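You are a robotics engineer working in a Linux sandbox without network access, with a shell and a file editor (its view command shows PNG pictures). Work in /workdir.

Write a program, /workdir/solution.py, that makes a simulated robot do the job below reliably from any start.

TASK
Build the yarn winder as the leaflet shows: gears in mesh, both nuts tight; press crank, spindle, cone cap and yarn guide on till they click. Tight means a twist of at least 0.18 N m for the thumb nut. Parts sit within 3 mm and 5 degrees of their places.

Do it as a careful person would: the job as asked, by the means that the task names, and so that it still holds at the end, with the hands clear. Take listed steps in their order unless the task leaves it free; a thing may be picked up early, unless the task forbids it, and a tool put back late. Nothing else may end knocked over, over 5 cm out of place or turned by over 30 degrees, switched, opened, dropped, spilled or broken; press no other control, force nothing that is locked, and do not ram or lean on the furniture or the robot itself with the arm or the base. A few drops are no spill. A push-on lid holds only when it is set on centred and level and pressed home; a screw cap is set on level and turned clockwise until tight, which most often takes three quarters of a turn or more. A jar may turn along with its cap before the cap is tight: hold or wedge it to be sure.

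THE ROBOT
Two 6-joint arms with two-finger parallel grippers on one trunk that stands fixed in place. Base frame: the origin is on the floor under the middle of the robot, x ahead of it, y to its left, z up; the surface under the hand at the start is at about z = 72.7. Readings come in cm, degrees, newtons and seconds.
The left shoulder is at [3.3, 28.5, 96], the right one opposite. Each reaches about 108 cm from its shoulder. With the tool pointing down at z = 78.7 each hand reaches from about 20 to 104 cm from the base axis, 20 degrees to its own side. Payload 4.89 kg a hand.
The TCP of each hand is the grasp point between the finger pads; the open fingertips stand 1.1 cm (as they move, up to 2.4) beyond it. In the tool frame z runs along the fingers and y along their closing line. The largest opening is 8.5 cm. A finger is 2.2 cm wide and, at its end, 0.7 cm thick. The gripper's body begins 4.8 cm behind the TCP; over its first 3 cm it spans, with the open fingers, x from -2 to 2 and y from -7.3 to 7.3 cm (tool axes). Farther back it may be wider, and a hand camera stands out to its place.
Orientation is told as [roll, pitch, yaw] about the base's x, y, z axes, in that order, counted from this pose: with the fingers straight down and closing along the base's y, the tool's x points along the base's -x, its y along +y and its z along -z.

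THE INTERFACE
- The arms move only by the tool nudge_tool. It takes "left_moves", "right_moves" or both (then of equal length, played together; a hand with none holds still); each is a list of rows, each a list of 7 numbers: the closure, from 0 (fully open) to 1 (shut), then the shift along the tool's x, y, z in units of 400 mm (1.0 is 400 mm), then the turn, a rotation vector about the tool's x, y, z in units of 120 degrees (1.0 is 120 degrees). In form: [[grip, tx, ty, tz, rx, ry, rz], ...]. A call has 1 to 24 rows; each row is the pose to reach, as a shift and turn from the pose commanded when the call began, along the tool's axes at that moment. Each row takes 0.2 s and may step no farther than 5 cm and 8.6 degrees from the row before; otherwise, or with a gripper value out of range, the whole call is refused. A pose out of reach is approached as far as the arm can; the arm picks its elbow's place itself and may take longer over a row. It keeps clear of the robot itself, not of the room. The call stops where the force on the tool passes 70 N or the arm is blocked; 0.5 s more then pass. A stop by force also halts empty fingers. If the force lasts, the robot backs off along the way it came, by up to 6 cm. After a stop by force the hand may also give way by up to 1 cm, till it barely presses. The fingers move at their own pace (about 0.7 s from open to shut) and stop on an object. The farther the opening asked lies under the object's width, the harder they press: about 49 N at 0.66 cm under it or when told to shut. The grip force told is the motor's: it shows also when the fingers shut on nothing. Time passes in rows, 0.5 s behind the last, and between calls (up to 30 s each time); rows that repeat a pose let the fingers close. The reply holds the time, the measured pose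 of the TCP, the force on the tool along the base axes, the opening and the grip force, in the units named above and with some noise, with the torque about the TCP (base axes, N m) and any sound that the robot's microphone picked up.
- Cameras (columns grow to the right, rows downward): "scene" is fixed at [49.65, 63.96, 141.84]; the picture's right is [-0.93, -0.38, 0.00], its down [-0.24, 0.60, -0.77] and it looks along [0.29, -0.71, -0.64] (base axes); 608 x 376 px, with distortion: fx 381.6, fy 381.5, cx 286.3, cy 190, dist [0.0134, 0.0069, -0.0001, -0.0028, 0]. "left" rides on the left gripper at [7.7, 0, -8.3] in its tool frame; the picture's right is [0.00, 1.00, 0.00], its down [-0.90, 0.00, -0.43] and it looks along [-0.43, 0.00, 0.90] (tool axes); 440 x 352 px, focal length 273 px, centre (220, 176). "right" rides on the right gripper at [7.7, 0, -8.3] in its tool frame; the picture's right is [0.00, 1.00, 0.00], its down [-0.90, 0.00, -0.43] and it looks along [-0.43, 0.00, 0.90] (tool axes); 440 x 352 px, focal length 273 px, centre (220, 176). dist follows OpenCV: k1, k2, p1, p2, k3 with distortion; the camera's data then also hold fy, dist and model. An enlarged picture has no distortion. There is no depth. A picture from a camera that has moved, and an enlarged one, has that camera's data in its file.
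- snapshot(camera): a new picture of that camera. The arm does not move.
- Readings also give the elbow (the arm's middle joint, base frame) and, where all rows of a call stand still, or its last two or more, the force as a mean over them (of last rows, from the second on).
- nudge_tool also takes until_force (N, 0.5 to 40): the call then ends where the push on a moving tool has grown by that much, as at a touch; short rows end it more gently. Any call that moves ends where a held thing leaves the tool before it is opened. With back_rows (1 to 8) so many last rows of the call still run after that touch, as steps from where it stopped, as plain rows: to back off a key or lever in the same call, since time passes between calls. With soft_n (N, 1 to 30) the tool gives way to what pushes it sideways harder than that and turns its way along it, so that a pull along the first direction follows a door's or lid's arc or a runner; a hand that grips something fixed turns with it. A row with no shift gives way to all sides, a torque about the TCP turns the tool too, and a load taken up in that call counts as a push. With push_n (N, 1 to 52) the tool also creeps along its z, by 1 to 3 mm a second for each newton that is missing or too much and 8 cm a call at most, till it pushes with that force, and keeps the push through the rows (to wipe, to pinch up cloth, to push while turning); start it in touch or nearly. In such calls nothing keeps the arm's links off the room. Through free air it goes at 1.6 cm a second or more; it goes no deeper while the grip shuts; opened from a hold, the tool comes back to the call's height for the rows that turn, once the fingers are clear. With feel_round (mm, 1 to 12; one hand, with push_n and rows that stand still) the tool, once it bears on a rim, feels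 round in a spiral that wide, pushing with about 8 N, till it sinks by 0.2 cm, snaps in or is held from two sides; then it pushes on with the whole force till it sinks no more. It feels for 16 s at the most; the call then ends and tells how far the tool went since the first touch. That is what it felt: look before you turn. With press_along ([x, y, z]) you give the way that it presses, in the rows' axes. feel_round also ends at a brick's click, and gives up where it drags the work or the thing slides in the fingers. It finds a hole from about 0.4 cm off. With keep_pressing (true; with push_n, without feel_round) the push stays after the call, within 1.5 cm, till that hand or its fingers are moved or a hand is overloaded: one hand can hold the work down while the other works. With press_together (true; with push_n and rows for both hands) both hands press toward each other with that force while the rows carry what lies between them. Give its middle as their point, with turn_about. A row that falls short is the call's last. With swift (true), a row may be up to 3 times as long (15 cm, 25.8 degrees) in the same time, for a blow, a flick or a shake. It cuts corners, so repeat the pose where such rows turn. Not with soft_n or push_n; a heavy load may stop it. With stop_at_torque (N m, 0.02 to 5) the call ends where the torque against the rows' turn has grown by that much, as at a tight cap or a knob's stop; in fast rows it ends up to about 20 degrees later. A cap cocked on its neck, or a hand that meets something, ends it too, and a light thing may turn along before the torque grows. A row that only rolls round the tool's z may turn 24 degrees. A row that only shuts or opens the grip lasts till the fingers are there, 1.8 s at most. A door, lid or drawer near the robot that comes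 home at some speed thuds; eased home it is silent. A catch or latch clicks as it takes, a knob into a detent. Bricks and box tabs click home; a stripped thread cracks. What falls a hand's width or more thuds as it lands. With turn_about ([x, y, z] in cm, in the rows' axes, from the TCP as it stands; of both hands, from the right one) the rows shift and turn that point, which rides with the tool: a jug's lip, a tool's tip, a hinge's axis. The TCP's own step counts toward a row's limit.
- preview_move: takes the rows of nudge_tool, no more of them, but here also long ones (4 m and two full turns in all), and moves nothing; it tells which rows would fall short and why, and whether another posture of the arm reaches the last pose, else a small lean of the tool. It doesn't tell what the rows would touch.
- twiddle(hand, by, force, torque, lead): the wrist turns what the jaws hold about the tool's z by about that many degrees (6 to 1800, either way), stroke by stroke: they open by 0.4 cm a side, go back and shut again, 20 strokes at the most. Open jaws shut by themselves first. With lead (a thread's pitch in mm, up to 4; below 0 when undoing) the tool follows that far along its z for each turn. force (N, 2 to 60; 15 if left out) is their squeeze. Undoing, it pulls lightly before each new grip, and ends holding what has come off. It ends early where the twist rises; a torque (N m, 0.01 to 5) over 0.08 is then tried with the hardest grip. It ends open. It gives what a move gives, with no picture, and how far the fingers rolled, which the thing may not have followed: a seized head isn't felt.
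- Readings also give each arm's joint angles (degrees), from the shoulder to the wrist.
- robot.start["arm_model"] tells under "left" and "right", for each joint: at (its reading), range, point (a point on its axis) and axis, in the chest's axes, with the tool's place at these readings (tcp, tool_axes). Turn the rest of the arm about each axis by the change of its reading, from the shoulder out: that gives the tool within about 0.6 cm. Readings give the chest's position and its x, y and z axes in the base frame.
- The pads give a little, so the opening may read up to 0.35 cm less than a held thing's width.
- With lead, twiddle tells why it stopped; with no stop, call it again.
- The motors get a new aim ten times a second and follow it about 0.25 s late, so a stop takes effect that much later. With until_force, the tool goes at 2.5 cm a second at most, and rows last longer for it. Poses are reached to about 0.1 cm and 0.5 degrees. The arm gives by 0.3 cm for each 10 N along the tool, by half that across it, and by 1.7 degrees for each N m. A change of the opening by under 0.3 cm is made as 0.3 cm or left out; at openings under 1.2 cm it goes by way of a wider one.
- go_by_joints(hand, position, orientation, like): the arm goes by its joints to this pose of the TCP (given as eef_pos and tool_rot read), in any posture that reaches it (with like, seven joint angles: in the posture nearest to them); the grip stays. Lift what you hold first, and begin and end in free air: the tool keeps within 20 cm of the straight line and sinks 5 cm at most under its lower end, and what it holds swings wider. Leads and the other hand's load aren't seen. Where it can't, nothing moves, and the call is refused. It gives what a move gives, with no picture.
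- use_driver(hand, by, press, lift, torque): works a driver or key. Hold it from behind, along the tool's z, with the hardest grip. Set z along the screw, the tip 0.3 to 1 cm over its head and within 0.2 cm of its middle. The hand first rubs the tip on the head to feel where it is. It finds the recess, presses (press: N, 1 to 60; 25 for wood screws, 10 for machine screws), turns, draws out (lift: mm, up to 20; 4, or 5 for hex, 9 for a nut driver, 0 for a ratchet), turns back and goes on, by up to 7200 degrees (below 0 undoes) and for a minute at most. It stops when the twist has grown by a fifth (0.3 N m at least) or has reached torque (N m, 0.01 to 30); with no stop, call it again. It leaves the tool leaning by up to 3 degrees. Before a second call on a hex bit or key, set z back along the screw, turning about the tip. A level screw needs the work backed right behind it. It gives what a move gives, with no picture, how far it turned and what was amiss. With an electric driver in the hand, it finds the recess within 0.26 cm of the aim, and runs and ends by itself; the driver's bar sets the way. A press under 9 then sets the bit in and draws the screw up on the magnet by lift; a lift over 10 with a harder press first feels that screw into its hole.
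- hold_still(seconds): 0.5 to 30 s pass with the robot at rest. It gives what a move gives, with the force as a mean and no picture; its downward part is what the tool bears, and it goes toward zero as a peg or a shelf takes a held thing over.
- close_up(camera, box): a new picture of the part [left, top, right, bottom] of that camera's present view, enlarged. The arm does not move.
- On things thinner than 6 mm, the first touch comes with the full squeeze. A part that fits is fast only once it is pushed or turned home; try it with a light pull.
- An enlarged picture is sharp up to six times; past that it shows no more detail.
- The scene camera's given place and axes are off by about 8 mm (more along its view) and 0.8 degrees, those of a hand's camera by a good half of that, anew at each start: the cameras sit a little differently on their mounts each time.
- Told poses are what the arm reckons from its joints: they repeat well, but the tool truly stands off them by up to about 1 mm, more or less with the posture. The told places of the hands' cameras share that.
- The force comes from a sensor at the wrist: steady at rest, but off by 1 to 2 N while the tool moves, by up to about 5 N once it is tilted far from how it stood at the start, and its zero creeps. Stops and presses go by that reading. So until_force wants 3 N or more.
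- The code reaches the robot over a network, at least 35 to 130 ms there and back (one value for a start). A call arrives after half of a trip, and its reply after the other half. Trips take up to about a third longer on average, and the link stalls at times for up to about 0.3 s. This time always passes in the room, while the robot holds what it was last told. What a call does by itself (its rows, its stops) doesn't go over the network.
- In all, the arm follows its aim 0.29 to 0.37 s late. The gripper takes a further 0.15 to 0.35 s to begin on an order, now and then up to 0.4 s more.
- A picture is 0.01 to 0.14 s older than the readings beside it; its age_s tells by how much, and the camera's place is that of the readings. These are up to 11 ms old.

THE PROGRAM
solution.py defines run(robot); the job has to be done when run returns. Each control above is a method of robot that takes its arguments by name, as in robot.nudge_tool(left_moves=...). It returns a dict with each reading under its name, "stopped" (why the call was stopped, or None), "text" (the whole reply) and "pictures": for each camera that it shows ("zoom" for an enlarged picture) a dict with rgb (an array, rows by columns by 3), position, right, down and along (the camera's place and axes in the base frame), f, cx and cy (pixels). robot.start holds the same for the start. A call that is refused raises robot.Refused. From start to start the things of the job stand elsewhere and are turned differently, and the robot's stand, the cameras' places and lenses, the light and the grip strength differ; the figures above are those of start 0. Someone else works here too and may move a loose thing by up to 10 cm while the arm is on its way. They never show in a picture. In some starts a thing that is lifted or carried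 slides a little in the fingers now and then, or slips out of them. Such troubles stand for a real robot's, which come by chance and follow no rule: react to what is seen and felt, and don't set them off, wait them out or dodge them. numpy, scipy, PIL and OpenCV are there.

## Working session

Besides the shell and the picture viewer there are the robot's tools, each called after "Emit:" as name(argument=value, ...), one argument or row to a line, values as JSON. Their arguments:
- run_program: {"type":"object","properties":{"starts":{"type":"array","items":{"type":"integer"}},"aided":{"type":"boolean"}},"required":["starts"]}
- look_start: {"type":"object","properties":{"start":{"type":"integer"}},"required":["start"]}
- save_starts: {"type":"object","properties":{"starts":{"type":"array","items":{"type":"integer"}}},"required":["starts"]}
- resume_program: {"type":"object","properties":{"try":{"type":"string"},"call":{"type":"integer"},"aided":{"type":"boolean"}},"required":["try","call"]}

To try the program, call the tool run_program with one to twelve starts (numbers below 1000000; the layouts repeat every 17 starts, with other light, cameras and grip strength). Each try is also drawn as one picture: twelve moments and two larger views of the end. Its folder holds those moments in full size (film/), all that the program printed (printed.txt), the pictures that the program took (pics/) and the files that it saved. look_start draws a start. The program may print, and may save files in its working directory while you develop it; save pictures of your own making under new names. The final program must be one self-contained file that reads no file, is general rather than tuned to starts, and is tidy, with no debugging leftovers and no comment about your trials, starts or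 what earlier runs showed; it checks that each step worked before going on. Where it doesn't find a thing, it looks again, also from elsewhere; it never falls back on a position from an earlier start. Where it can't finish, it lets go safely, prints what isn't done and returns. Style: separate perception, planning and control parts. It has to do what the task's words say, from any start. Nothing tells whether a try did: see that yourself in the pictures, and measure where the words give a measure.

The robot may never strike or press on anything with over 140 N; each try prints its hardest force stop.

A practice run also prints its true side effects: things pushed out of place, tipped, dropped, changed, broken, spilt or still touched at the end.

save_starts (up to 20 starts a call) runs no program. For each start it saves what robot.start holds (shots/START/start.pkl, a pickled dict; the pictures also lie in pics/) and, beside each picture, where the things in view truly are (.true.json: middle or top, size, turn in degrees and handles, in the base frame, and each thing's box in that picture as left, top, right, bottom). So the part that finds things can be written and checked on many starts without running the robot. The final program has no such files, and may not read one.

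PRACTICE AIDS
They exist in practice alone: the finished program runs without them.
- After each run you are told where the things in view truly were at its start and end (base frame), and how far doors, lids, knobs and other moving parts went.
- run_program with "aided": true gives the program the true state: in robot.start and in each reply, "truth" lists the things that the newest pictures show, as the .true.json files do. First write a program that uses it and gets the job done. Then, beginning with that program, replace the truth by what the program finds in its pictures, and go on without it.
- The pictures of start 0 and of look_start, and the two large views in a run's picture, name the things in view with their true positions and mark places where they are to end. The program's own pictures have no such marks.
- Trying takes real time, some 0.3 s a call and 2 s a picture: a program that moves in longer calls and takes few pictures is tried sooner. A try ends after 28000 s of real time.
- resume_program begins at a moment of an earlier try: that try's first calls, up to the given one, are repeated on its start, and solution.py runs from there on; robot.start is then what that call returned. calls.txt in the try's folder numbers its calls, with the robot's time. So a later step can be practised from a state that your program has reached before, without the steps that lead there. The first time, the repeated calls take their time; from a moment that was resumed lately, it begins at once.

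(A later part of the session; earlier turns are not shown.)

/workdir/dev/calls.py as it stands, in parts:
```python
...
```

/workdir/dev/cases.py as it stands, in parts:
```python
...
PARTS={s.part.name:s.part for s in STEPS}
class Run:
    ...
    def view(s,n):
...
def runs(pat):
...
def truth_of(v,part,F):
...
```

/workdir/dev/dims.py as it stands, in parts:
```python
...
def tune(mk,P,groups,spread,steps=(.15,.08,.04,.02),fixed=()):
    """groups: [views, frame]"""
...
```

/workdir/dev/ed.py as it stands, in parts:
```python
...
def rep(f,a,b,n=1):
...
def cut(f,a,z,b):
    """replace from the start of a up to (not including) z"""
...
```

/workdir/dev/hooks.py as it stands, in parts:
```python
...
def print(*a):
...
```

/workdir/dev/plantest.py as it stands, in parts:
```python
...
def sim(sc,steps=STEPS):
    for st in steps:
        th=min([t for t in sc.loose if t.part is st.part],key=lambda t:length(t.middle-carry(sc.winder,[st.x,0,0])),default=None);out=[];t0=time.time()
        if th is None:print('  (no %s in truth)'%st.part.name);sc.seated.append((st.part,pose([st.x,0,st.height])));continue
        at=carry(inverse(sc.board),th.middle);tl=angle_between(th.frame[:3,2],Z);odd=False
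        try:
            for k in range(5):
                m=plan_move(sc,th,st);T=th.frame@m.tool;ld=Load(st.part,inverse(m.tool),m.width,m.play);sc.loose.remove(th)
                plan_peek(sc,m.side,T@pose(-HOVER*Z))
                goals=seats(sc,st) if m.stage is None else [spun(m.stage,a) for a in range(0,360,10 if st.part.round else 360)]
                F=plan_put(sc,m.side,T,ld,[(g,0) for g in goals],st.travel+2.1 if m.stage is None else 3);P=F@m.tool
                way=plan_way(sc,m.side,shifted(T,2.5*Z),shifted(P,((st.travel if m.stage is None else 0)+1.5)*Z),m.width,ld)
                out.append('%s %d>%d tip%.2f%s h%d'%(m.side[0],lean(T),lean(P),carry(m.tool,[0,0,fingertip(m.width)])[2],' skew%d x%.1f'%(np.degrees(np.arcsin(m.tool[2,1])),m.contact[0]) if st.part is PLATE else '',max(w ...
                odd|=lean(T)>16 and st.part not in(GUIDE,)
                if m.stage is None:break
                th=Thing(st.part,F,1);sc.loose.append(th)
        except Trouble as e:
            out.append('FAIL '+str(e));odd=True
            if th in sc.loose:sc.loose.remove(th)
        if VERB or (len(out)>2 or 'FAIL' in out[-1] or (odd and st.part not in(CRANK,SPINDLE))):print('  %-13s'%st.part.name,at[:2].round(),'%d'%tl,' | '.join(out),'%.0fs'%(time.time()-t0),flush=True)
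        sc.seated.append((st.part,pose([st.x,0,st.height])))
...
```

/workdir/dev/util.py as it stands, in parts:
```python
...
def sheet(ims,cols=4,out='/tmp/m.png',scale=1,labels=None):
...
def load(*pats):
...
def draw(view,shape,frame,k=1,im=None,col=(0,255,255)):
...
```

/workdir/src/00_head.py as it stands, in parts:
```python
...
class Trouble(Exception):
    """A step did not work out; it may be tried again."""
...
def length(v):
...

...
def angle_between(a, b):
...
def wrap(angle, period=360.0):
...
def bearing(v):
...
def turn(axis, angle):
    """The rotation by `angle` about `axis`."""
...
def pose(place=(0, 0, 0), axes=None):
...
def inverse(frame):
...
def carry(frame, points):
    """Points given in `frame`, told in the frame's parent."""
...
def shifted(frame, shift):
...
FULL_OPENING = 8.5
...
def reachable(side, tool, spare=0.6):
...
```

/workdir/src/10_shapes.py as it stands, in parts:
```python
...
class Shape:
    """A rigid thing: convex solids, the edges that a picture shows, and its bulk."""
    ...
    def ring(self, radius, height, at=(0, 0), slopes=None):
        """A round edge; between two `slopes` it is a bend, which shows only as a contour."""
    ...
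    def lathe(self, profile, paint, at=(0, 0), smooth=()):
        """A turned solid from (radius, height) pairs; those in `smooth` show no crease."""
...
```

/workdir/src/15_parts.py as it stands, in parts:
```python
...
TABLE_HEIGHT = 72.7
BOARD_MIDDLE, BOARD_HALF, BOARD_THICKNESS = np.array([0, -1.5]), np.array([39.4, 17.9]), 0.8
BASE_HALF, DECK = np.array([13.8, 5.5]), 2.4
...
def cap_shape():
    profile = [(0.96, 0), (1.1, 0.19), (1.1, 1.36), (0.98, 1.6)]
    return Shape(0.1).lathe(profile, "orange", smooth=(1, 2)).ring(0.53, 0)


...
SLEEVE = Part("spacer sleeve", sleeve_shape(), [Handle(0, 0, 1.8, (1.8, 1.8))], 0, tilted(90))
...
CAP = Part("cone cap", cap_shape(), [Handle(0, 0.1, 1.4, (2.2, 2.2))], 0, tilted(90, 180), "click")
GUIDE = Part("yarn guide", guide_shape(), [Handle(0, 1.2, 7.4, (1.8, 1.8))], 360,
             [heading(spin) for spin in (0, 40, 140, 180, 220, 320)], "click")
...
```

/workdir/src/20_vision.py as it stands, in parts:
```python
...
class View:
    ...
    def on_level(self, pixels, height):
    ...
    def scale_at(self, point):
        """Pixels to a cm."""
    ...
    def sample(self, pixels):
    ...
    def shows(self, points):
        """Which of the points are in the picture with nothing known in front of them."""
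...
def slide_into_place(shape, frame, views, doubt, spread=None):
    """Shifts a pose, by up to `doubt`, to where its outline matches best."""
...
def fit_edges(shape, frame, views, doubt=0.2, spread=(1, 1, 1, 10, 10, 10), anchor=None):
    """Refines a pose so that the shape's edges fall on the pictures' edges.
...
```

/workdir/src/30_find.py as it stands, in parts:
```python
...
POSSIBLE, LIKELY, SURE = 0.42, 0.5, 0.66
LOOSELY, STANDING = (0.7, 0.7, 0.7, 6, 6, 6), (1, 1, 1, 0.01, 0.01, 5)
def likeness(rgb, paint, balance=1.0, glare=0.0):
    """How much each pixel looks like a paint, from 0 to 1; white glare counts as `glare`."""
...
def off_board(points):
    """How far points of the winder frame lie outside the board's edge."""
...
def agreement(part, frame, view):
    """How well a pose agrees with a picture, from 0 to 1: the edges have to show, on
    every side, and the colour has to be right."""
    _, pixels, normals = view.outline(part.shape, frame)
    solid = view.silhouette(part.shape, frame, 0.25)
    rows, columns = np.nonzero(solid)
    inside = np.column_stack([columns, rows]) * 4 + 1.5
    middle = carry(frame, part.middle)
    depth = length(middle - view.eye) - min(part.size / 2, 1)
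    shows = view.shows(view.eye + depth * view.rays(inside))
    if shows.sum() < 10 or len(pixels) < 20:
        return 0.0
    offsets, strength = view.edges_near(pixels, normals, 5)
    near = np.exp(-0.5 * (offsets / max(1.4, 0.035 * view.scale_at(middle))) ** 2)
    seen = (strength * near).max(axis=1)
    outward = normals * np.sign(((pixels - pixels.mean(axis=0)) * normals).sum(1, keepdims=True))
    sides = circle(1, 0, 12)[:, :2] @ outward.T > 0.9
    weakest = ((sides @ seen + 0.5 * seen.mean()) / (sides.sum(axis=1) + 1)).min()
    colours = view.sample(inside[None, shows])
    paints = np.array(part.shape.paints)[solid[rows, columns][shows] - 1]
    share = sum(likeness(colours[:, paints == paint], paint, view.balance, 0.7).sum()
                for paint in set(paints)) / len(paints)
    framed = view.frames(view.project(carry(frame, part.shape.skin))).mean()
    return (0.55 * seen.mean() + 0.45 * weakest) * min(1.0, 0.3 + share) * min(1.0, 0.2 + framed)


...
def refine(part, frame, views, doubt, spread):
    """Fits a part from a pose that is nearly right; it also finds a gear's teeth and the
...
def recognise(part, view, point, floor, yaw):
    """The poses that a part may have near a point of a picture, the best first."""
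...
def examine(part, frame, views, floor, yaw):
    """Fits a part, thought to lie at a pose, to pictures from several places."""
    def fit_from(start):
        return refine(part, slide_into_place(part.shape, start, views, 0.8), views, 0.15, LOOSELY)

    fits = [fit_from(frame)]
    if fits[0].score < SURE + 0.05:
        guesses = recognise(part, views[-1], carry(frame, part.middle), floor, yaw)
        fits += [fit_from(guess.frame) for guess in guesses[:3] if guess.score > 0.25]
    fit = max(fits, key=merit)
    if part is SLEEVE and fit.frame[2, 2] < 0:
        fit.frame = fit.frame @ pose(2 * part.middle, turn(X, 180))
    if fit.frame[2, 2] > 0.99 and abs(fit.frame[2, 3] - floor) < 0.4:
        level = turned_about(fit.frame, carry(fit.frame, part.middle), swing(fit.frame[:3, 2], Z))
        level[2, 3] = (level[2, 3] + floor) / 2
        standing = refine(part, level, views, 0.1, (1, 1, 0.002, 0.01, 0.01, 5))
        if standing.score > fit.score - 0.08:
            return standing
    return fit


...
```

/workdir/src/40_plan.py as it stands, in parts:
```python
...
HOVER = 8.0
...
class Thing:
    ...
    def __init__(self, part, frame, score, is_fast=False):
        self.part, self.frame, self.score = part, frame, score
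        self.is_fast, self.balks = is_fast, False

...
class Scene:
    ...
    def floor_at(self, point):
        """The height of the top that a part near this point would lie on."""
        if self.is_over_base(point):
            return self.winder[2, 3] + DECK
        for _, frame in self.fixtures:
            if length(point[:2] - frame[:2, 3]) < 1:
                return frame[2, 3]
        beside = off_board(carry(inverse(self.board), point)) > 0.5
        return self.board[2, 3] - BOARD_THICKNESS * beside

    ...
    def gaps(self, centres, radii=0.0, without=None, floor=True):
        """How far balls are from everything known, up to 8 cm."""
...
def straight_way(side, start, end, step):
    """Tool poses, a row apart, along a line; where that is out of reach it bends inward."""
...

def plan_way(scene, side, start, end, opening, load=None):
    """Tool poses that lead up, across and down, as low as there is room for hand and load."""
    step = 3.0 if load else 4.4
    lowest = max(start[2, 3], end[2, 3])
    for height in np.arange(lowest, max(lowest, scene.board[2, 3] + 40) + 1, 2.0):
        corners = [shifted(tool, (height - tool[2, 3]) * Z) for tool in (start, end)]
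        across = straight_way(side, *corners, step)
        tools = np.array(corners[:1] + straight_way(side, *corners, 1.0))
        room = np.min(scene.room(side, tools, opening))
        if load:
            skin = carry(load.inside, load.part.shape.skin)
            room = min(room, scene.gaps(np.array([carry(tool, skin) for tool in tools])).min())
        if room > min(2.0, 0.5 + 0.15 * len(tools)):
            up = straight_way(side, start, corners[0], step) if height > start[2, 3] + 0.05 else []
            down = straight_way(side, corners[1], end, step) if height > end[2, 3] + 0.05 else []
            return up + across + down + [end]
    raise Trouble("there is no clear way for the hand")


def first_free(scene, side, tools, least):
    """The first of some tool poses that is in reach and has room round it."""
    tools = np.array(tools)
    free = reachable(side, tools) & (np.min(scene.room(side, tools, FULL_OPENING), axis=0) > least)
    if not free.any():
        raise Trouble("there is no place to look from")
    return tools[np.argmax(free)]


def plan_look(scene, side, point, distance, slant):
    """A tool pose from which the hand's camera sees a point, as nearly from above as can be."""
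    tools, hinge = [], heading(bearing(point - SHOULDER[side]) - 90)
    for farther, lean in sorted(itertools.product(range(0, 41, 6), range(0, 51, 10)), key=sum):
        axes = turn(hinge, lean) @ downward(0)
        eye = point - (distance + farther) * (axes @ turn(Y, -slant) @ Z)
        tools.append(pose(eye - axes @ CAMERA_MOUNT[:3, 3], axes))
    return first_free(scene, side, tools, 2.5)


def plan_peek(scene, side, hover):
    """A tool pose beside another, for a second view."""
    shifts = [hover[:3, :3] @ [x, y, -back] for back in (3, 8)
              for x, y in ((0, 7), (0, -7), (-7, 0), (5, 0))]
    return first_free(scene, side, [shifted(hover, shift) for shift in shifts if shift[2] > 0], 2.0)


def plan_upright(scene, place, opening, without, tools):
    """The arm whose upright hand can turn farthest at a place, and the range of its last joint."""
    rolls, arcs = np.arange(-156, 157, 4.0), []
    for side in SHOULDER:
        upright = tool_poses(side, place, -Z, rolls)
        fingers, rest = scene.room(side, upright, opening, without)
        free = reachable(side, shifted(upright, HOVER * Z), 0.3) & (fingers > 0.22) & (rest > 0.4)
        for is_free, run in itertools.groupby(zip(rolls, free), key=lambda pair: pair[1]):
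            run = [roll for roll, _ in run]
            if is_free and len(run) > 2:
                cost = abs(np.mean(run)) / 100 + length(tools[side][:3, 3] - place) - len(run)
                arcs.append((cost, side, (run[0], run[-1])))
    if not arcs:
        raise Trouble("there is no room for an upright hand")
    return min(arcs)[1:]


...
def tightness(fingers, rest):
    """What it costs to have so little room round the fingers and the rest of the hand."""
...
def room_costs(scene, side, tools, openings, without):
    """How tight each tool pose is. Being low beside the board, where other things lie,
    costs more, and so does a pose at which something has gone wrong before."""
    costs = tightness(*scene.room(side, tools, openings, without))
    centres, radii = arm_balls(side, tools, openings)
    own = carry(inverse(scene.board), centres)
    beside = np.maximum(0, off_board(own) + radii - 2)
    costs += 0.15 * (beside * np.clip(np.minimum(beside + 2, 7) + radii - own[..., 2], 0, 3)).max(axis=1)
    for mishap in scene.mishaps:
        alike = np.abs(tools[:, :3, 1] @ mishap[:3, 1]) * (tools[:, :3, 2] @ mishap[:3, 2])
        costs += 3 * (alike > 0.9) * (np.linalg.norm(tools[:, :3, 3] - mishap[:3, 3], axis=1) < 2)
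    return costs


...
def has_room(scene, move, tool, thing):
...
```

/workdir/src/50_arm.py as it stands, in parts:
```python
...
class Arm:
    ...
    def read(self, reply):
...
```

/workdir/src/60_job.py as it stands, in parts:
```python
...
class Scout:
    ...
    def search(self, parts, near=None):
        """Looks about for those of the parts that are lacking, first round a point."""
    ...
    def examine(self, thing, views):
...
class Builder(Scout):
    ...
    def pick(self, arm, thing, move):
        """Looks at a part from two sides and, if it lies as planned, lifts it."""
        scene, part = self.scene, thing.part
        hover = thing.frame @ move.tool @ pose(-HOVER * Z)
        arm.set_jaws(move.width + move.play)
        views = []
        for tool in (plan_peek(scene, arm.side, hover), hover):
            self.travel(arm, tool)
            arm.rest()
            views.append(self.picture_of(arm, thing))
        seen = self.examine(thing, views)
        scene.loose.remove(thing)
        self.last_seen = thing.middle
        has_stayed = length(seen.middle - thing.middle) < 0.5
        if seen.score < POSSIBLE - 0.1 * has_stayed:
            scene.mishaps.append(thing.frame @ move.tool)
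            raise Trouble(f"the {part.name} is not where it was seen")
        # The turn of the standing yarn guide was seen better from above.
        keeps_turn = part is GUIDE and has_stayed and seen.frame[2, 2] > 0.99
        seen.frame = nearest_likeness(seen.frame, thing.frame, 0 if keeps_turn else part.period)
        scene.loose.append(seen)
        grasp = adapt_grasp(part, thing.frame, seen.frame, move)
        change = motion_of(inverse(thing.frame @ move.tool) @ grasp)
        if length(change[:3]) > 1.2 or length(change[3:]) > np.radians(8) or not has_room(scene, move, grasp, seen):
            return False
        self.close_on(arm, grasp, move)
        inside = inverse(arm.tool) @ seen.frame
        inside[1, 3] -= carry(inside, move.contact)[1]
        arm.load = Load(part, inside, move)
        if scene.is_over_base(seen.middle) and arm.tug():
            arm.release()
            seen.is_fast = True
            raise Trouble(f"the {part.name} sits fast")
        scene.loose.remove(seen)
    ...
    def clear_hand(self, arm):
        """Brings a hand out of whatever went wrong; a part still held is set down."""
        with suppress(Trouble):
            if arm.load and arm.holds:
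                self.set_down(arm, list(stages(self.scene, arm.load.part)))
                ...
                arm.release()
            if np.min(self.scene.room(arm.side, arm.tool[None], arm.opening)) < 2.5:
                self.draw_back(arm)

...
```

View /tmp/m.png

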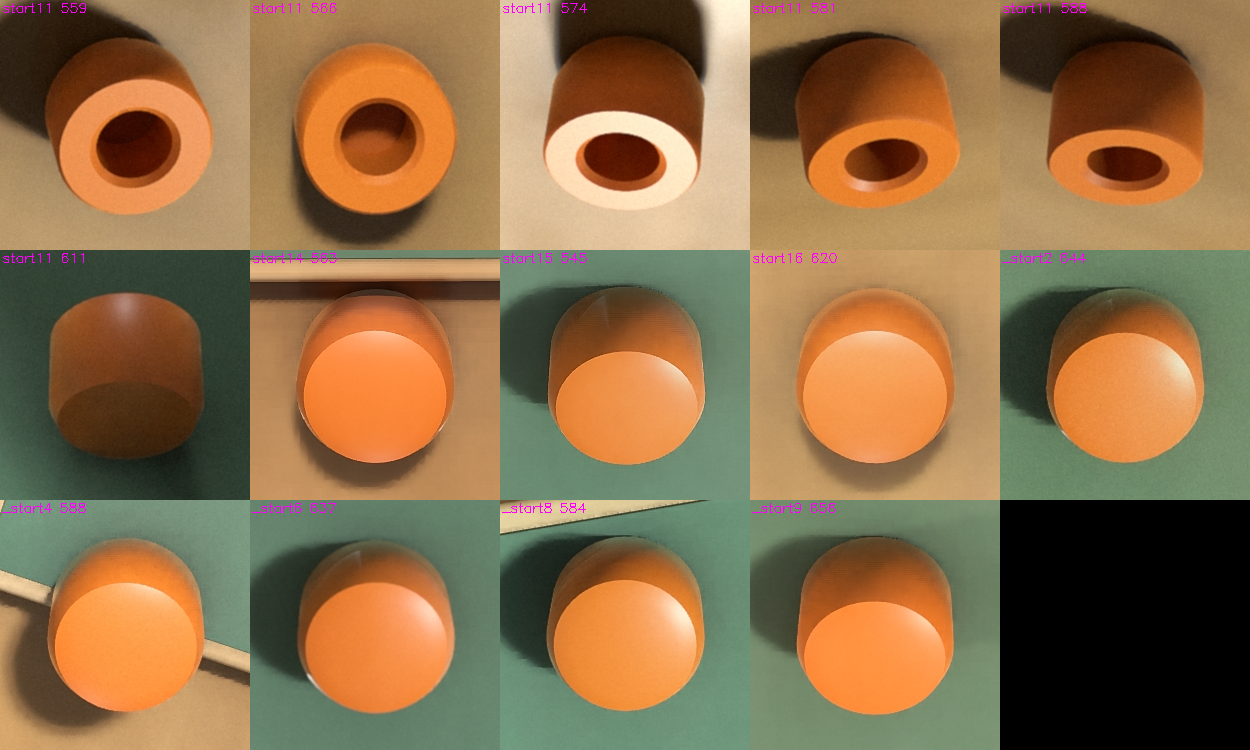

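```bash
cd /workdir && cat > /tmp/a.py <<'E'
exec(open('/workdir/dev/cases.py').read());exec(open('dev/dims.py').read())
G=[]
for r in runs('017_*'):
    for c in r.cases:
        if c[0]=='examine' and c[1]=='cone cap':
            vs=[r.view(n) for n in c[3]];t=truth_of(vs[-1],CAP,c[-1])
            if t and length(carry(c[-1],CAP.middle)-t['centre'])<1 and vs[-1].scale_at(t['centre'])>65:
                F=c[-1] if t['tilt']<170 else pose(t['centre'],turn(X,180))@pose(-CAP.middle)
                G.append([vs,F])
def mk(r0,r1,h1,r2,h,rh):return Shape(0.1).lathe([(r0,0),(r1,h1),(r2,h)],'orange',smooth=(1,)).ring(rh,0)
P=dict(r0=1.1,r1=1.1,h1=1.36,r2=.98,h=1.6,rh=.6)
for g in G:g[1]=fit_edges(mk(**P),slide_into_place(mk(**P),g[1],g[0],.5),g[0],.15,(1,1,1,.1,.1,1)).frame
P=tune(mk,P,G,(1,1,1,.1,.1,1),steps=(.1,.05,.03))
for g in G:
    f=fit_edges(mk(**P),g[1],g[0],.1,LOOSELY);print('%.2f %.1f'%(f.support,angle_between(f.frame[:3,2],Z)),end=' | ')
E
python /tmp/a.py; echo; cat runs/01[67]_*/dbg.txt | grep "examine" | python -c "
import sys,re,numpy as np,collections
D=collections.defaultdict(list)
for l in sys.stdin:
    m=re.search(r'examine (.*?) ([\d.]+) at.*tilt ([\d.]+) \| err \[(.*?)\] truetilt (\d+)',l)
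    if not m:continue
    e=np.array(m[4].split(),float)
    if np.linalg.norm(e)<2:D[m[1],int(round(int(m[5])/10)*10)].append((float(m[2]),float(m[3])-int(m[5]),np.linalg.norm(e)))
for k in sorted(D):
    a=np.array(D[k]);print(k,len(a),'score %.2f min %.2f'%(np.median(a[:,0]),a[:,0].min()),'dtilt med %.1f max %.1f'%(np.median(a[:,1]),abs(a[:,1]).max()),'err max %.2f'%a[:,2].max())
"
```

```text
0.705 {'r0': 1.083, 'r1': 1.1, 'h1': 1.333, 'r2': 0.98, 'h': 1.6, 'rh': 0.632}
0.77 179.1 | 0.66 178.6 | 0.69 179.2 | 0.66 178.9 | 0.67 178.9 | 0.56 90.3 | 0.81 0.9 | 0.78 0.9 | 0.77 0.9 | 0.77 1.2 | 0.75 0.7 | 0.73 1.4 | 0.63 0.4 | 0.79 1.1 | 
('bridge plate', 0) 11 score 0.78 min 0.67 dtilt med 0.0 max 0.0 err max 0.17
('cone cap', 0) 8 score 0.78 min 0.64 dtilt med 0.0 max 0.0 err max 0.19
('cone cap', 90) 1 score 0.75 min 0.75 dtilt med 0.2 max 0.2 err max 0.06
('cone cap', 180) 18 score 0.46 min 0.36 dtilt med -11.1 max 180.0 err max 0.43
('crank', 0) 12 score 0.64 min 0.55 dtilt med 0.0 max 0.7 err max 0.14
('crank', 90) 28 score 0.66 min 0.50 dtilt med -0.1 max 2.5 err max 0.26
('crank', 100) 1 score 0.69 min 0.69 dtilt med -0.2 max 0.2 err max 0.13
('idler gear', 0) 25 score 0.67 min 0.40 dtilt med 0.0 max 0.3 err max 0.24
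('large gear', 0) 15 score 0.75 min 0.62 dtilt med 0.0 max 0.0 err max 0.19
('small gear', 0) 15 score 0.68 min 0.56 dtilt med 0.0 max 0.2 err max 0.26
('small gear', 60) 3 score 0.54 min 0.45 dtilt med -0.6 max 1.0 err max 0.18
('spacer sleeve', 0) 27 score 0.69 min 0.49 dtilt med 0.0 max 0.8 err max 0.24
('spacer sleeve', 80) 2 score 0.60 min 0.52 dtilt med 2.6 max 4.8 err max 0.26
('spacer sleeve', 90) 19 score 0.65 min 0.53 dtilt med -0.3 max 3.4 err max 0.27
('spindle', 0) 10 score 0.67 min 0.63 dtilt med 0.0 max 0.0 err max 0.20
('spindle', 90) 1 score 0.67 min 0.67 dtilt med -0.3 max 0.3 err max 0.10
('spindle', 110) 21 score 0.65 min 0.57 dtilt med 0.4 max 1.1 err max 0.24
('thumb nut', 0) 25 score 0.68 min 0.58 dtilt med 0.0 max 3.3 err max 0.26
('yarn cone', 0) 11 score 0.71 min 0.52 dtilt med 0.0 max 0.3 err max 0.25
('yarn cone', 10) 1 score 0.71 min 0.71 dtilt med 0.4 max 0.4 err max 0.16
('yarn cone', 20) 1 score 0.77 min 0.77 dtilt med 0.3 max 0.3 err max 0.08
('yarn cone', 100) 1 score 0.58 min 0.58 dtilt med 0.5 max 0.5 err max 0.10
('yarn guide', 0) 8 score 0.62 min 0.58 dtilt med 0.0 max 0.0 err max 0.24
('yarn guide', 30) 2 score 0.31 min 0.30 dtilt med 7.9 max 25.9 err max 1.86
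```

```bash
cd /workdir && for s in 1 2 3 4 6 8 9 11 13 14 15 16; do echo "== $s"; grep -h "Trying\|SLID\|press False\|threaded False\|REFUSED\|END\|wiggle\|feel" runs/017_start$s/dbg.txt | cut -c1-150 | uniq -f2 | head -12; done
```

```text
== 1
 252  216   held idler gear SLID 0.79 [-0.03  0.   -0.51] [0.16 0.17 0.09]  err [ 0.02 -0.07  0.08] truetilt 0 dyaw -0.5
 252  216 Trying again, as the idler gear can't be put there as it is held.
 361  279 Trying again, as the fingers have met something.
 544  393 END real 963 pics 167
== 2
 864  507   press False -0.01/3 -0.02/9 -0.04/12 -0.03/5 -0.05/3 -0.04/0
 995  589 Trying again, as the yarn cone has left the fingers.
1169  692   press False -0.01/4 -0.02/10 -0.04/13 -0.17/15 -0.36/16 -0.34/8 -0.33/2 -0.32/0
1211  718 END real 2410 pics 200
== 3
 306  281   held large gear SLID 0.85 [-0.09 -0.    0.1 ] [ 0.02  0.28 -4.19]  err [-0.05 -0.06 -0.15] truetilt 0 dyaw 0.1
 346  305 Trying again, as the idler gear has left the fingers.
 401  338   held idler gear SLID 0.83 [-0.01  0.   -0.42] [-0.02  0.54 -0.11]  err [-0.11 -0.04 -0.05] truetilt 1 dyaw 0.1
 437  358 Trying again, as the small gear has left the fingers.
 544  418 Trying again, as the spacer sleeve has left the fingers.
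1081  691   press False -0.01/4 -0.01/10 -0.02/14 -0.01/6 -0.01/3
1192  761   press False 0.00/4 -0.01/10 -0.02/13 -0.01/17 -0.09/22 -0.31/22 -0.30/9 -0.29/4 -0.29/2 -0.28/1
1479 1001 END real 2717 pics 407
== 4
 236  156   held idler gear SLID 0.72 [-0.01  0.    0.01] [ 0.15 -1.93  0.11]  err [ 0.03 -0.03  0.08] truetilt 2 dyaw 0.1
 852  471   press False -0.01/5 -0.02/10 -0.02/13 -0.02/8 0.00/4
 914  509   held spindle SLID 0.67 [0.35 0.01 0.96] [ 0.04 -3.06  0.47]  err [-0.23  0.04 -0.16] truetilt 0
 963  544 Trying again, as the yarn cone has left the fingers.
1134  647 END real 2396 pics 169
== 6
 900  508 Trying again, as the crank has left the fingers.
 942  535   press False -0.01/4 -0.01/9 -0.02/12 -0.01/8 0.00/3
1144  655   press False -0.02/7 -0.02/10 -0.03/14 -0.04/17 -0.12/21 -0.36/20 -0.35/10 -0.34/6 -0.34/3
1228  709 END real 2461 pics 194
== 8
 597  324   held thumb nut SLID 0.91 [ 0.11 -0.   -0.13] [-0.01 -0.26  0.02]  err [0.   0.04 0.05] truetilt 1
 904  488   press False 0.00/2 -0.02/7 -0.03/11 -0.01/4 -0.01/3 0.01/0
1091  602   press False -0.01/3 -0.02/8 -0.03/12 -0.19/13 -0.21/17 -0.32/20 -0.29/8 -0.29/4 -0.28/1
1157  649   press False -0.01/3 -0.02/8 -0.05/12 -0.21/13 -0.39/14 -0.37/6 -0.35/0
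1197  675 END real 2513 pics 172
== 9
 193  153 Trying again, as the fingers have not got the part.
 205  162 Trying again, as the idler gear is not where it was seen.
 887  506   press False 0.00/2 -0.02/6 -0.02/9 -0.05/12 -0.05/6 -0.05/3 -0.05/0
1053  601   press False -0.01/3 -0.02/8 -0.02/12 -0.02/15 -0.03/19 -0.03/23 -0.10/27 -0.53/22 -0.52/10 -0.52/6 -0.51/4 -0.51/1
1229  708 END real 2485 pics 169
== 11
 825  456   press False 0.00/4 -0.01/10 -0.02/14 -0.01/6 -0.01/2
1084  595   held cone cap SLID 0.57 [-0.3   0.04  0.53] [0.   4.13 0.74]  err [ 0.17  0.03 -0.42] truetilt 83
1163  646 Trying again, as the yarn guide is not where it was seen.
1946  998 END real 3540 pics 402
== 13
 880  517   press False -0.02/5 -0.02/9 -0.03/13 -0.02/7 -0.01/3
 954  560 Trying again, as there is no clear way for the hand.
1002  592 END real 2122 pics 175
== 14
 809  457   press False -0.01/3 -0.01/9 -0.02/12 -0.01/7 -0.01/2
1076  623 END real 2260 pics 143
== 15
 774  443   press False 0.00/3 -0.01/10 -0.04/13 -0.04/6 -0.03/2 -0.02/0
1035  606 END real 2246 pics 153
== 16
 816  473   press False -0.01/4 -0.02/9 -0.05/11 -0.13/14 -0.12/7 -0.12/4 -0.11/3 -0.08/0
 974  567   press False 0.00/3 0.00/9 -0.01/12 -0.01/16 -0.02/21 -0.02/24 -0.61/17 -0.60/8 -0.60/4 -0.59/1
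1156  681   wiggle -3.4150027933399634
1174  690 END real 2381 pics 166
```

```bash
cd /workdir && sed -n '/STEP yarn guide/,$p' runs/017_start2/dbg.txt | cut -c1-170; sed -n '/STEP spindle/,/STEP yarn cone/p' runs/017_start9/dbg.txt | cut -c1-170;  sed -n '/STEP idler/,/STEP small/p' runs/017_start9/dbg.txt | cut -c1-170; sed -n '/STEP idler/,/STEP small/p' runs/017_start1/dbg.txt | cut -c1-170
```

```text
1131  668 STEP yarn guide
1131  668   plan yarn guide right lean 15 w 1.8+1.2 seat
1141  675   examine yarn guide 0.62 at [33.11 10.91  0.43] tilt 0.0 | err [ 0.01 -0.1  -0.03] truetilt 0 dyaw 1.6
1149  677   grip 1.81 25.3 [0.03 0.01 0.02]
1156  681   held yarn guide  0.81 [-0.02  0.01  0.03] [-0.08 -0.51  0.87]  err [-0.02 -0.09 -0.05] truetilt 1 dyaw -0.3
1156  682   aim [-0.04 -0.02 -0.05] 0.80 210
1161  684   threaded True [0.01 0.01 0.1 ] [0.3 0.1 1.3]
1169  692   press False -0.01/4 -0.02/10 -0.04/13 -0.17/15 -0.36/16 -0.34/8 -0.33/2 -0.32/0
1173  696   seat yarn guide 0.81 at [11.8  -0.02  1.33] tilt 0.6 | err [-0.06 -0.07 -0.08] truetilt 0 dyaw -9.6
1181  700   aim [0.07 0.07 0.  ] 0.75 1307
1194  707       ~ nudge_tool None snap []
1196  710   press True -0.04/4 -0.05/8 -0.06/12 -0.08/16 -0.18/22 -0.15/7 -0.13/3 -0.11/0
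1200  712 The yarn guide is on.
1205  716   aim [ 0.   -0.05  0.01] 0.73 1210
1205  717   spin 0.6 at [-5.99  0.    6.8 ] tilt 0.0 | err [ 0.08 -0.05 -0.05] truetilt 0 dyaw -0.4
1211  718 END real 2410 pics 200
 919  529 STEP spindle
 919  529   plan spindle right lean 1 w 1.0+1.2 stage [  4. -14.   4.] tilt 106
 936  537   examine spindle 0.63 at [18.84 -6.85  3.45] tilt 106.2 | err [0.02 0.03 0.11] truetilt 106
 943  539   grip 0.99 23.4 [0.02 0.03 0.03]
 950  543   held spindle  0.70 [ 0.01 -0.   -0.01] [-0.   -0.13  0.12]  err [-0.01 -0.04  0.08] truetilt 106
 959  548   plan spindle left lean 46 w 1.0+1.2 stage [  0. -12.  -0.] tilt 0
 977  556   examine spindle 0.79 at [  4.07 -14.47   3.46] tilt 106.4 | err [0.01 0.04 0.11] truetilt 106
 983  558   grip 0.99 25.9 [-0.01 -0.02  0.02]
 993  563   held spindle  0.79 [-0.01  0.02  0.03] [-0.   -0.23 -0.02]  err [-0.    0.07  0.03] truetilt 0
1002  568   plan spindle right lean 0 w 1.0+1.2 seat
1018  576   examine spindle 0.68 at [  0.05 -11.92   0.13] tilt 0.0 | err [-0.04  0.04  0.12] truetilt 0
1028  580   grip 0.99 26.4 [ 0.02  0.06 -0.03]
1034  584   held spindle  0.76 [ 0.02 -0.   -0.01] [-0.1  -0.   -0.01]  err [-0.02 -0.03  0.16] truetilt 0
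1034  585   aim [0.05 0.06 0.01] 0.75 1041
1041  589   threaded True [0.01 0.   0.27] [-0.3 -0.2  1.4]
1053  601   press False -0.01/3 -0.02/8 -0.02/12 -0.02/15 -0.03/19 -0.03/23 -0.10/27 -0.53/22 -0.52/10 -0.52/6 -0.51/4 -0.51/1
1058  605   seat spindle 0.70 at [3.66 0.01 6.9 ] tilt 0.1 | err [ 0.03  0.06 -0.1 ] truetilt 0
1063  609   aim [-0.04 -0.03  0.  ] 0.70 1516
1079  620       ~ nudge_tool None snap []
1083  624   press True 0.01/5 0.00/8 0.00/12 -0.02/16 -0.03/20 -0.03/23 -0.04/28 -0.13/29 -0.12/15 -0.12/8 -0.11/3 -0.11/2
1086  626 The spindle is on.
1086  626 STEP yarn cone
 173  143 STEP idler gear
 173  143   plan idler gear left lean 15 w 5.0+1.2 seat
 185  150   examine idler gear 0.72 at [-33.67 -10.99   0.08] tilt 0.0 | err [-0.01  0.03  0.  ] truetilt 0 dyaw 0.4
 193  153 Trying again, as the fingers have not got the part.
 197  155   plan idler gear left lean 15 w 5.0+1.2 seat
 205  162   examine idler gear 0.00 at [-33.75 -12.03   0.74] tilt 2.6 | err [-1.9   9.99  0.66] truetilt 0 dyaw 3.2
 205  162 Trying again, as the idler gear is not where it was seen.
 212  167   note idler gear 0.77 at [-23.92  -9.27  -0.01] tilt 0.2 | err [ 0.03 -0.03 -0.09] truetilt 0 dyaw -0.2 
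 212  167  surveyed [-34. -11.] 1 4 pics 87
 212  167   plan idler gear left lean 15 w 5.0+1.2 seat
 223  174   examine idler gear 0.71 at [-23.94  -9.26   0.07] tilt 0.0 | err [ 0.04 -0.01 -0.01] truetilt 0 dyaw -0.2
 230  176   grip 4.89 22.2 [-0.03  0.02  0.05]
 237  180   held idler gear  0.79 [-0.01  0.01 -0.03] [-0.13 -0.02 -0.1 ]  err [-0.03  0.02  0.01] truetilt 0 dyaw 0.3
 237  181   aim [ 0.02  0.03 -0.  ] 0.87 390
 244  183   threaded True [ 0.01 -0.03 -0.01] [ 0.4 -0.4  1.2]
 249  187   seat idler gear 0.81 at [-0.16 -0.02  2.4 ] tilt 0.1 | err [-0.02 -0.02  0.03] truetilt 0 dyaw -0.1
 249  187 The idler gear is on.
 249  187 STEP small gear
 228  203 STEP idler gear
 228  203   plan idler gear left lean 0 w 5.0+1.2 seat
 239  210   examine idler gear 0.75 at [  0.12 -15.7    0.04] tilt 0.0 | err [-0.   -0.08  0.01] truetilt 0 dyaw 0.1
 245  212   grip 4.87 21.8 [0.04 0.01 0.04]
 252  216   held idler gear SLID 0.79 [-0.03  0.   -0.51] [0.16 0.17 0.09]  err [ 0.02 -0.07  0.08] truetilt 0 dyaw -0.5
 252  216 Trying again, as the idler gear can't be put there as it is held.
 258  219   held idler gear  0.82 [-0.  0.  0.] [0.06 0.02 0.05]  err [ 0.04 -0.02  0.06] truetilt 0 dyaw -0.1
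 266  224   plan idler gear left lean 0 w 5.0+1.2 seat
 274  231   examine idler gear 0.75 at [-22.   -10.01   0.08] tilt 0.0 | err [ 0.09 -0.1   0.05] truetilt 0 dyaw -0.1
 283  235   grip 4.87 19.3 [-0.05 -0.02 -0.02]
 290  239   held idler gear  0.76 [-0.02  0.   -0.04] [ 0.11 -0.03 -0.04]  err [ 0.03 -0.12  0.02] truetilt 0 dyaw 0.1
 290  240   aim [ 0.03 -0.01 -0.  ] 0.81 452
 297  242   threaded True [ 0.02  0.01 -0.01] [0.  0.6 1.2]
 302  246   seat idler gear 0.82 at [-0.23 -0.01  2.32] tilt 0.3 | err [-0.01 -0.14 -0.01] truetilt 0 dyaw 0.2
 302  246 The idler gear is on.
 302  246 STEP small gear
```

```bash
cd /workdir && for x in "2 589" "3 305" "3 358" "3 418" "4 544" "6 508"; do set -- $x; python dev/calls.py 017_start$1 $(($2-2)) $2 | cut -c1-210; grep -A7 "^ *[0-9]* *$2 Trying" runs/017_start$1/dbg.txt | grep -m1 "note\|examine" | cut -c1-150; done
```

```text
587 nudge r 1 ask 2.57  [91.6, -69.9, 81.37] [0.2, 0.0, 0.9] F [-0.5, -0.3, -1.4] Mz 0.0 op 3.09 20.5   
588 nudge r 5 ask 2.57  [91.58, -69.89, 83.84] [0.2, 0.0, 0.9] F [-0.5, 0.2, -1.9] Mz 0.0 op 3.09 20.4   
589 nudge r 24 ask 2.57  [89.68, -69.31, 98.4] [0.0, -0.2, 0.9] F [-0.9, 0.1, -1.6] Mz -0.01 op 2.44 0.0 ): the held thing left the tool; the commanded pose is now the thud 
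1001  595   note yarn cone 0.78 at [20.68 24.66  1.45] tilt 96.4 | err [ 0.08 -0.07  0.13] truetilt 96 
303 nudge l 1 ask 4.30  [76.75, 63.02, 77.21] [0.0, 0.1, 77.2] F [-0.1, -0.3, 1.7] Mz 0.02 op 4.88 23.3   
304 nudge l 5 ask 4.30  [76.74, 63.03, 79.66] [0.0, 0.1, 77.2] F [-0.4, 0.1, -0.3] Mz 0.0 op 4.88 22.1   
305 nudge l 23 ask 4.30  [76.78, 60.99, 88.69] [-0.1, -0.1, 77.8] F [0.6, 0.5, -0.2] Mz 0.02 op 4.32 0.2 : the held thing left the tool; the commanded pose is now the   
 363  317   examine idler gear 0.49 at [-39.57   5.44   0.14] tilt 0.0 | err [-0.15 -0.17  0.09] truetilt 0 dyaw 0.1
356 nudge l 19 ask 3.40 {'until_force': 6} [88.85, 45.37, 79.88] [-0.4, 0.2, 7.8] F [0.3, 0.0, 0.1] Mz 0.03 op 3.4 0.2   
357 nudge l 1 ask 1.54  [88.85, 45.36, 79.87] [-0.4, 0.2, 7.8] F [0.3, -0.1, -0.2] Mz 0.02 op 2.16 25.1   
358 nudge l 5 ask 1.54  [88.84, 45.37, 82.43] [-0.4, 0.2, 7.8] F [0.0, -0.2, -1.2] Mz 0.0 op 1.48 0.0 : the held thing left the tool; the commanded pose is now the   
 444  364   note small gear 0.75 at [-19.97  14.02  -0.12] tilt 0.3 | err [-0.14 -0.13 -0.22] truetilt 0 dyaw -0.6 
416 nudge l 1 ask 1.14  [67.16, 52.71, 77.68] [0.0, 0.2, 20.5] F [0.8, -0.2, 0.8] Mz 0.02 op 1.76 25.8   
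417 nudge l 5 ask 1.14  [67.14, 52.7, 80.17] [0.0, 0.2, 20.5] F [0.4, 0.7, -0.6] Mz 0.01 op 1.76 25.8   
418 nudge l 22 ask 1.14  [72.78, 36.48, 87.94] [0.1, 0.1, -20.0] F [0.3, 0.3, 0.0] Mz 0.01 op 1.08 0.2 ): the held thing left the tool; the commanded pose is now the thud 
 551  424   note spacer sleeve 0.76 at [-19.55  -4.27   0.02] tilt 0.7 | err [-0.26 -0.09 -0.16] truetilt 0 
542 nudge r 1 ask 2.71  [72.88, -49.21, 79.86] [-0.1, 16.2, -96.4] F [0.0, 0.7, 2.9] Mz 0.02 op 3.25 28.4   
543 nudge r 5 ask 2.71  [72.82, -49.2, 82.32] [-0.1, 16.2, -96.4] F [0.3, -0.1, 1.4] Mz 0.02 op 3.25 28.9   
544 nudge r 24 ask 2.71  [73.77, -44.67, 99.25] [1.5, 14.2, -91.0] F [0.2, 0.0, 2.0] Mz 0.02 op 2.76 0.1 d): the held thing left the tool; the commanded pose is now th thud 
 977  556   examine yarn cone 0.52 at [44.98 -0.33 -0.92] tilt 0.0 | err [ 0.04  0.12 -0.21] truetilt 0
506 nudge l 1 ask 2.54  [71.43, 10.31, 76.39] [0.0, -0.4, -20.7] F [-0.3, -0.3, 0.8] Mz 0.03 op 3.16 22.3   
507 nudge l 5 ask 2.54  [71.5, 10.33, 78.88] [0.0, -0.4, -20.7] F [-0.5, -0.2, -0.4] Mz 0.0 op 3.16 22.2   
508 nudge l 16 ask 2.54  [71.49, 10.34, 87.46] [0.0, -0.2, -20.7] F [-0.3, -0.2, 0.1] Mz -0.01 op 2.6 0.1 : the held thing left the tool; the commanded pose is now the   
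 907  514   note crank 0.74 at [-16.92  -8.12   0.01] tilt 0.5 | err [ 0.1   0.02 -0.04] truetilt 0 dyaw 0.0 
```

```bash
cd /workdir && cat dev/ed.py && cat > /tmp/e.py <<'E'
exec(open('/workdir/dev/ed.py').read())
rep('15','np.array([39.4, 17.9])','np.array([40, 18.5])')
rep('15','''    profile = [(0.96, 0), (1.1, 0.19), (1.1, 1.36), (0.98, 1.6)]
    return Shape(0.1).lathe(profile, "orange", smooth=(1, 2)).ring(0.53, 0)''','''    profile = [(1.09, 0), (1.1, 1.34), (0.98, 1.6)]
    return Shape(0.1).lathe(profile, "orange", smooth=(1,)).ring(0.62, 0)''')
rep('30','if part is SLEEVE and fit.frame[2, 2] < 0:','if part is SLEEVE and fit.frame[:3, 2] @ (frame[:3, 2] + 3 * Z) < 0:')
rep('40','off_board(carry(inverse(self.board), point)) > 0.5','off_board(carry(inverse(self.board), point)) > 0')
E
python /tmp/e.py; cat > /tmp/a.py <<'E'
exec(open('/workdir/dev/cases.py').read())
r=Run('/workdir/runs/017_start11')
st=pickle.load(open(r.d+'/states.pkl','rb'));B=st[639]['board']
v=r.view(798);P=carry(B,[5.5,13,1]);P=v.on_level(v.size/2,B[2,3]+1)
f=recognise(GUIDE,v,P,B[2,3],bearing(B[:3,0]))[0];print(f.score,f.count)
sheet([v.rgb,draw(v,GUIDE.shape,f.frame)],2)
E
python /tmp/a.py
```

```text
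import glob
def rep(f,a,b,n=1):
    p=glob.glob('/workdir/src/'+f+'*')[0] if '/' not in f else f
    s=open(p).read();assert s.count(a)>=1,('missing',a[:70]);assert n==0 or s.count(a)==n,('count',s.count(a),a[:70])
    open(p,'w').write(s.replace(a,b))
def cut(f,a,z,b):
    """replace from the start of a up to (not including) z"""
    p=glob.glob('/workdir/src/'+f+'*')[0] if '/' not in f else f
    s=open(p).read();assert s.count(a)==1,('count',s.count(a),a[:70]);i=s.index(a);j=s.index(z,i+1) if z else len(s)
    open(p,'w').write(s[:i]+b+s[j:])
0.1582560710966403 33
```

View /tmp/m.png

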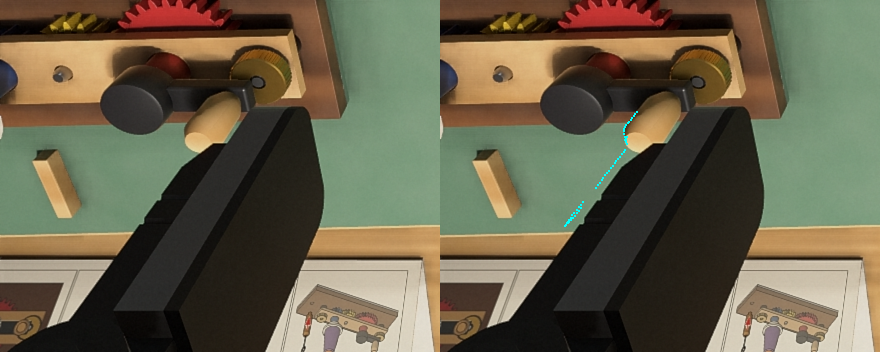

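```bash
cd /workdir && cat > /tmp/e.py <<'E'
exec(open('/workdir/dev/ed.py').read())
cut('40','def plan_way(','def plan_look(','''def plan_way(scene, side, start, end, opening, load=None):
    """Tool poses that lead up, across and down, as low as there is room for hand and load."""
    step, lowest, options = 3.0 if load else 4.4, max(start[2, 3], end[2, 3]), []
    for height in np.arange(lowest, max(lowest, scene.board[2, 3] + 40) + 1, 2.0):
        corners = [shifted(tool, (height - tool[2, 3]) * Z) for tool in (start, end)]
        tools = np.array(corners[:1] + straight_way(side, *corners, 1.0))
        room = np.min(scene.room(side, tools, opening), axis=0)
        if load:
            skin = carry(load.inside, load.part.shape.skin)
            room = np.minimum(room, scene.gaps(np.array([carry(tool, skin) for tool in tools])).min(axis=1))
        if room.min() > min(0.3, room[0] - 0.3):
            options.append((room.min() - height / 100, corners))
        if room.min() > min(2.0, 0.5 + 0.15 * len(tools)):
            break
    if not options:
        raise Trouble("there is no clear way for the hand")
    corners = [start, *max(options, key=lambda option: option[0])[1], end]
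    return [tool for leg in zip(corners, corners[1:]) if not np.allclose(*leg, atol=0.02)
            for tool in straight_way(side, *leg, step)] + [end]


def first_free(scene, side, tools, opening):
    """The first of some tool poses that is in reach and has room round it."""
    tools = np.array(tools)
    free = reachable(side, tools) & (np.min(scene.room(side, tools, opening), axis=0) > 2.5)
    if not free.any():
        raise Trouble("there is no place to look from")
    return tools[np.argmax(free)]


''')
rep('40','return first_free(scene, side, tools, 2.5)','return first_free(scene, side, tools, FULL_OPENING)')
cut('40','def plan_peek(','def plan_upright(','''def plan_peek(scene, side, hover, opening):
    """A tool pose beside another, for a second view."""
    shifts = [hover[:3, :3] @ [x, y, -back] for back in (3, 8)
              for x, y in ((0, 7), (0, -7), (-7, 0), (5, 0))] + [7 * Z, 4 * Z, 0.1 * Z]
    return first_free(scene, side, [shifted(hover, shift) for shift in shifts if shift[2] > 0], opening)


''')
rep('40','''    """How tight each tool pose is. Being low beside the board, where other things lie,
    costs more, and so does a pose at which something has gone wrong before."""
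    costs = tightness(*scene.room(side, tools, openings, without))
''','''    """How tight each tool pose and the way up to it are. Being low beside the board, where
    other things lie, costs more, and so does a pose at which something has gone wrong."""
    costs = tightness(*np.min([scene.room(side, tools @ pose(-back * Z), openings, without)
                               for back in (0, HOVER / 2, HOVER)], axis=0))
''')
rep('60','plan_peek(scene, arm.side, hover)','plan_peek(scene, arm.side, hover, arm.opening)')
rep('/workdir/dev/plantest.py','T@pose(-HOVER*Z))','T@pose(-HOVER*Z),m.width+m.play)')
rep('60','if np.min(self.scene.room(arm.side, arm.tool[None], arm.opening)) < 2.5:','if self.scene.room(arm.side, arm.tool[None], arm.opening)[0] < 2.5:')
rep('40','self.is_fast, self.balks = is_fast, False','self.is_fast, self.balks, self.looks = is_fast, False, 0')
rep('60','''        scene.loose.append(seen)
        grasp = adapt''','''        seen.looks = thing.looks + 1
        scene.loose.append(seen)
        grasp = adapt''')
rep('60','''not has_room(scene, move, grasp, seen):
            return False''','''not has_room(scene, move, grasp, seen):
            scene.mishaps += [grasp] * (seen.looks > 2)
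            return False''')
rep('30','''    return (0.55 * seen.mean() + 0.45 * weakest) * min(1.0, 0.3 + share) * min(1.0, 0.2 + framed)''','''    in_sight = min(1.0, 0.2 + framed, 0.4 + shows.mean())
    return (0.55 * seen.mean() + 0.45 * weakest) * min(1.0, 0.3 + share) * in_sight''')
rep('30','''    fits = [fit_from(frame)]
    if fits[0].score < SURE + 0.05:
        guesses = recognise(part, views[-1], carry(frame, part.middle), floor, yaw)
        fits += [fit_from(guess.frame) for guess in guesses[:3] if guess.score > 0.25]
    fit = max(fits, key=merit)
''','''    guesses = recognise(part, views[-1], carry(frame, part.middle), floor, yaw)
    starts = [frame] + [guess.frame for guess in guesses[:3] if guess.score > 0.25]
    fit = max((refine(part, slide_into_place(part.shape, start, views, 0.8), views, 0.15, LOOSELY)
               for start in starts), key=merit)
''')
rep('30','''    def fit_from(start):
        return refine(part, slide_into_place(part.shape, start, views, 0.8), views, 0.15, LOOSELY)

''','')
E
python /tmp/e.py; cat > dev/regress.py <<'E'
exec(open('/workdir/dev/cases.py').read())
cv2.setNumThreads(1);ims=[];lab=[];N=0
for r in runs(sys.argv[1]):
    for c in r.cases:
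        if c[0]!='examine' or (len(sys.argv)>2 and not any(a in c[1] for a in sys.argv[2:])):continue
        p=PARTS[c[1]];vs=[r.view(n) for n in c[3]];t=truth_of(vs[-1],p,c[2])
        near=t and length((carry(c[2],p.middle)-t['centre'])[:2])<.5*p.size+.5
        t0=time.time();f=examine(p,c[2],vs,*c[4]);t=truth_of(vs[-1],p,f.frame);N+=1
        e=length(carry(f.frame,p.middle)-t['centre']) if t else 99;dt=angle_between(f.frame[:3,2],Z)-t['tilt'] if t else 0
        if p is SLEEVE and t:dt=abs(90-angle_between(f.frame[:3,2],Z))-abs(90-t['tilt'])
        dy=wrap(bearing(f.frame[:3,0])-t['yaw'],p.period) if t and p.period and (t['tilt']<5 or p.period>90) else 0
        if (near and (e>.35 or abs(dt)>3 or f.score<.52 or abs(dy)>4)) or (not near and e>1 and f.score>.42):
            print(r.d[-11:],c[3][-1],c[1],'near' if near else 'FALSE','score %.2f err %.2f dtilt %.1f dyaw %.0f'%(f.score,e,dt,dy),t and t['tilt'],'%.1fs'%(time.time()-t0),flush=True)
            ims.append(draw(vs[-1],p.shape,f.frame));lab.append('%s %d'%(r.d[-11:],c[3][-1]))
print(N,'cases')
if ims:sheet(ims[:20],5,labels=lab,scale=.7)
E
python dev/regress.py '01[67]_*' cap nut
```

```text
017_start11 611 cone cap near score 0.48 err 0.07 dtilt 0.2 dyaw 0 90 1.5s
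/017_start3 95 cone cap near score 0.50 err 0.26 dtilt -2.4 dyaw 0 180 0.6s
/017_start3 106 cone cap near score 0.51 err 0.52 dtilt -170.0 dyaw 0 180 0.7s
/017_start3 184 cone cap near score 0.46 err 0.22 dtilt -2.0 dyaw 0 180 0.7s
/017_start3 253 cone cap near score 0.52 err 0.16 dtilt -2.0 dyaw 0 180 0.6s
/017_start3 267 cone cap near score 0.51 err 0.06 dtilt -2.7 dyaw 0 180 0.6s
/017_start3 833 cone cap near score 0.50 err 0.25 dtilt -2.3 dyaw 0 180 1.4s
/017_start3 842 cone cap near score 0.50 err 0.14 dtilt -2.7 dyaw 0 180 1.4s
/017_start3 921 cone cap near score 0.45 err 0.26 dtilt -2.6 dyaw 0 180 1.1s
/017_start3 1000 cone cap near score 0.50 err 0.21 dtilt -2.7 dyaw 0 180 1.0s
/017_start8 258 thumb nut near score 0.71 err 0.06 dtilt 3.3 dyaw 0 0 1.6s
105 cases
```

```bash
cd /workdir && cat > /tmp/e.py <<'E'
exec(open('/workdir/dev/ed.py').read())
rep('30','''    near = np.exp(-0.5 * (offsets / max(1.4, 0.035 * view.scale_at(middle))) ** 2)
    seen = (strength * near).max(axis=1)
''','''    blur = max(1.4, 0.035 * view.scale_at(middle))
    seen = (strength * np.exp(-0.5 * (offsets / blur) ** 2)).max(axis=1)
    banks = view.sample(np.array([pixels - 2 * blur * normals, pixels + 2 * blur * normals]))
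    seen = np.maximum(seen, 0.7 * np.ptp(likeness(banks, part.paint, view.balance), axis=0))
''')
E
python /tmp/e.py; python dev/regress.py '01[67]_*' cap
```

```text
017_start11 611 cone cap near score 0.48 err 0.07 dtilt 0.2 dyaw 0 90 2.1s
65 cases
```

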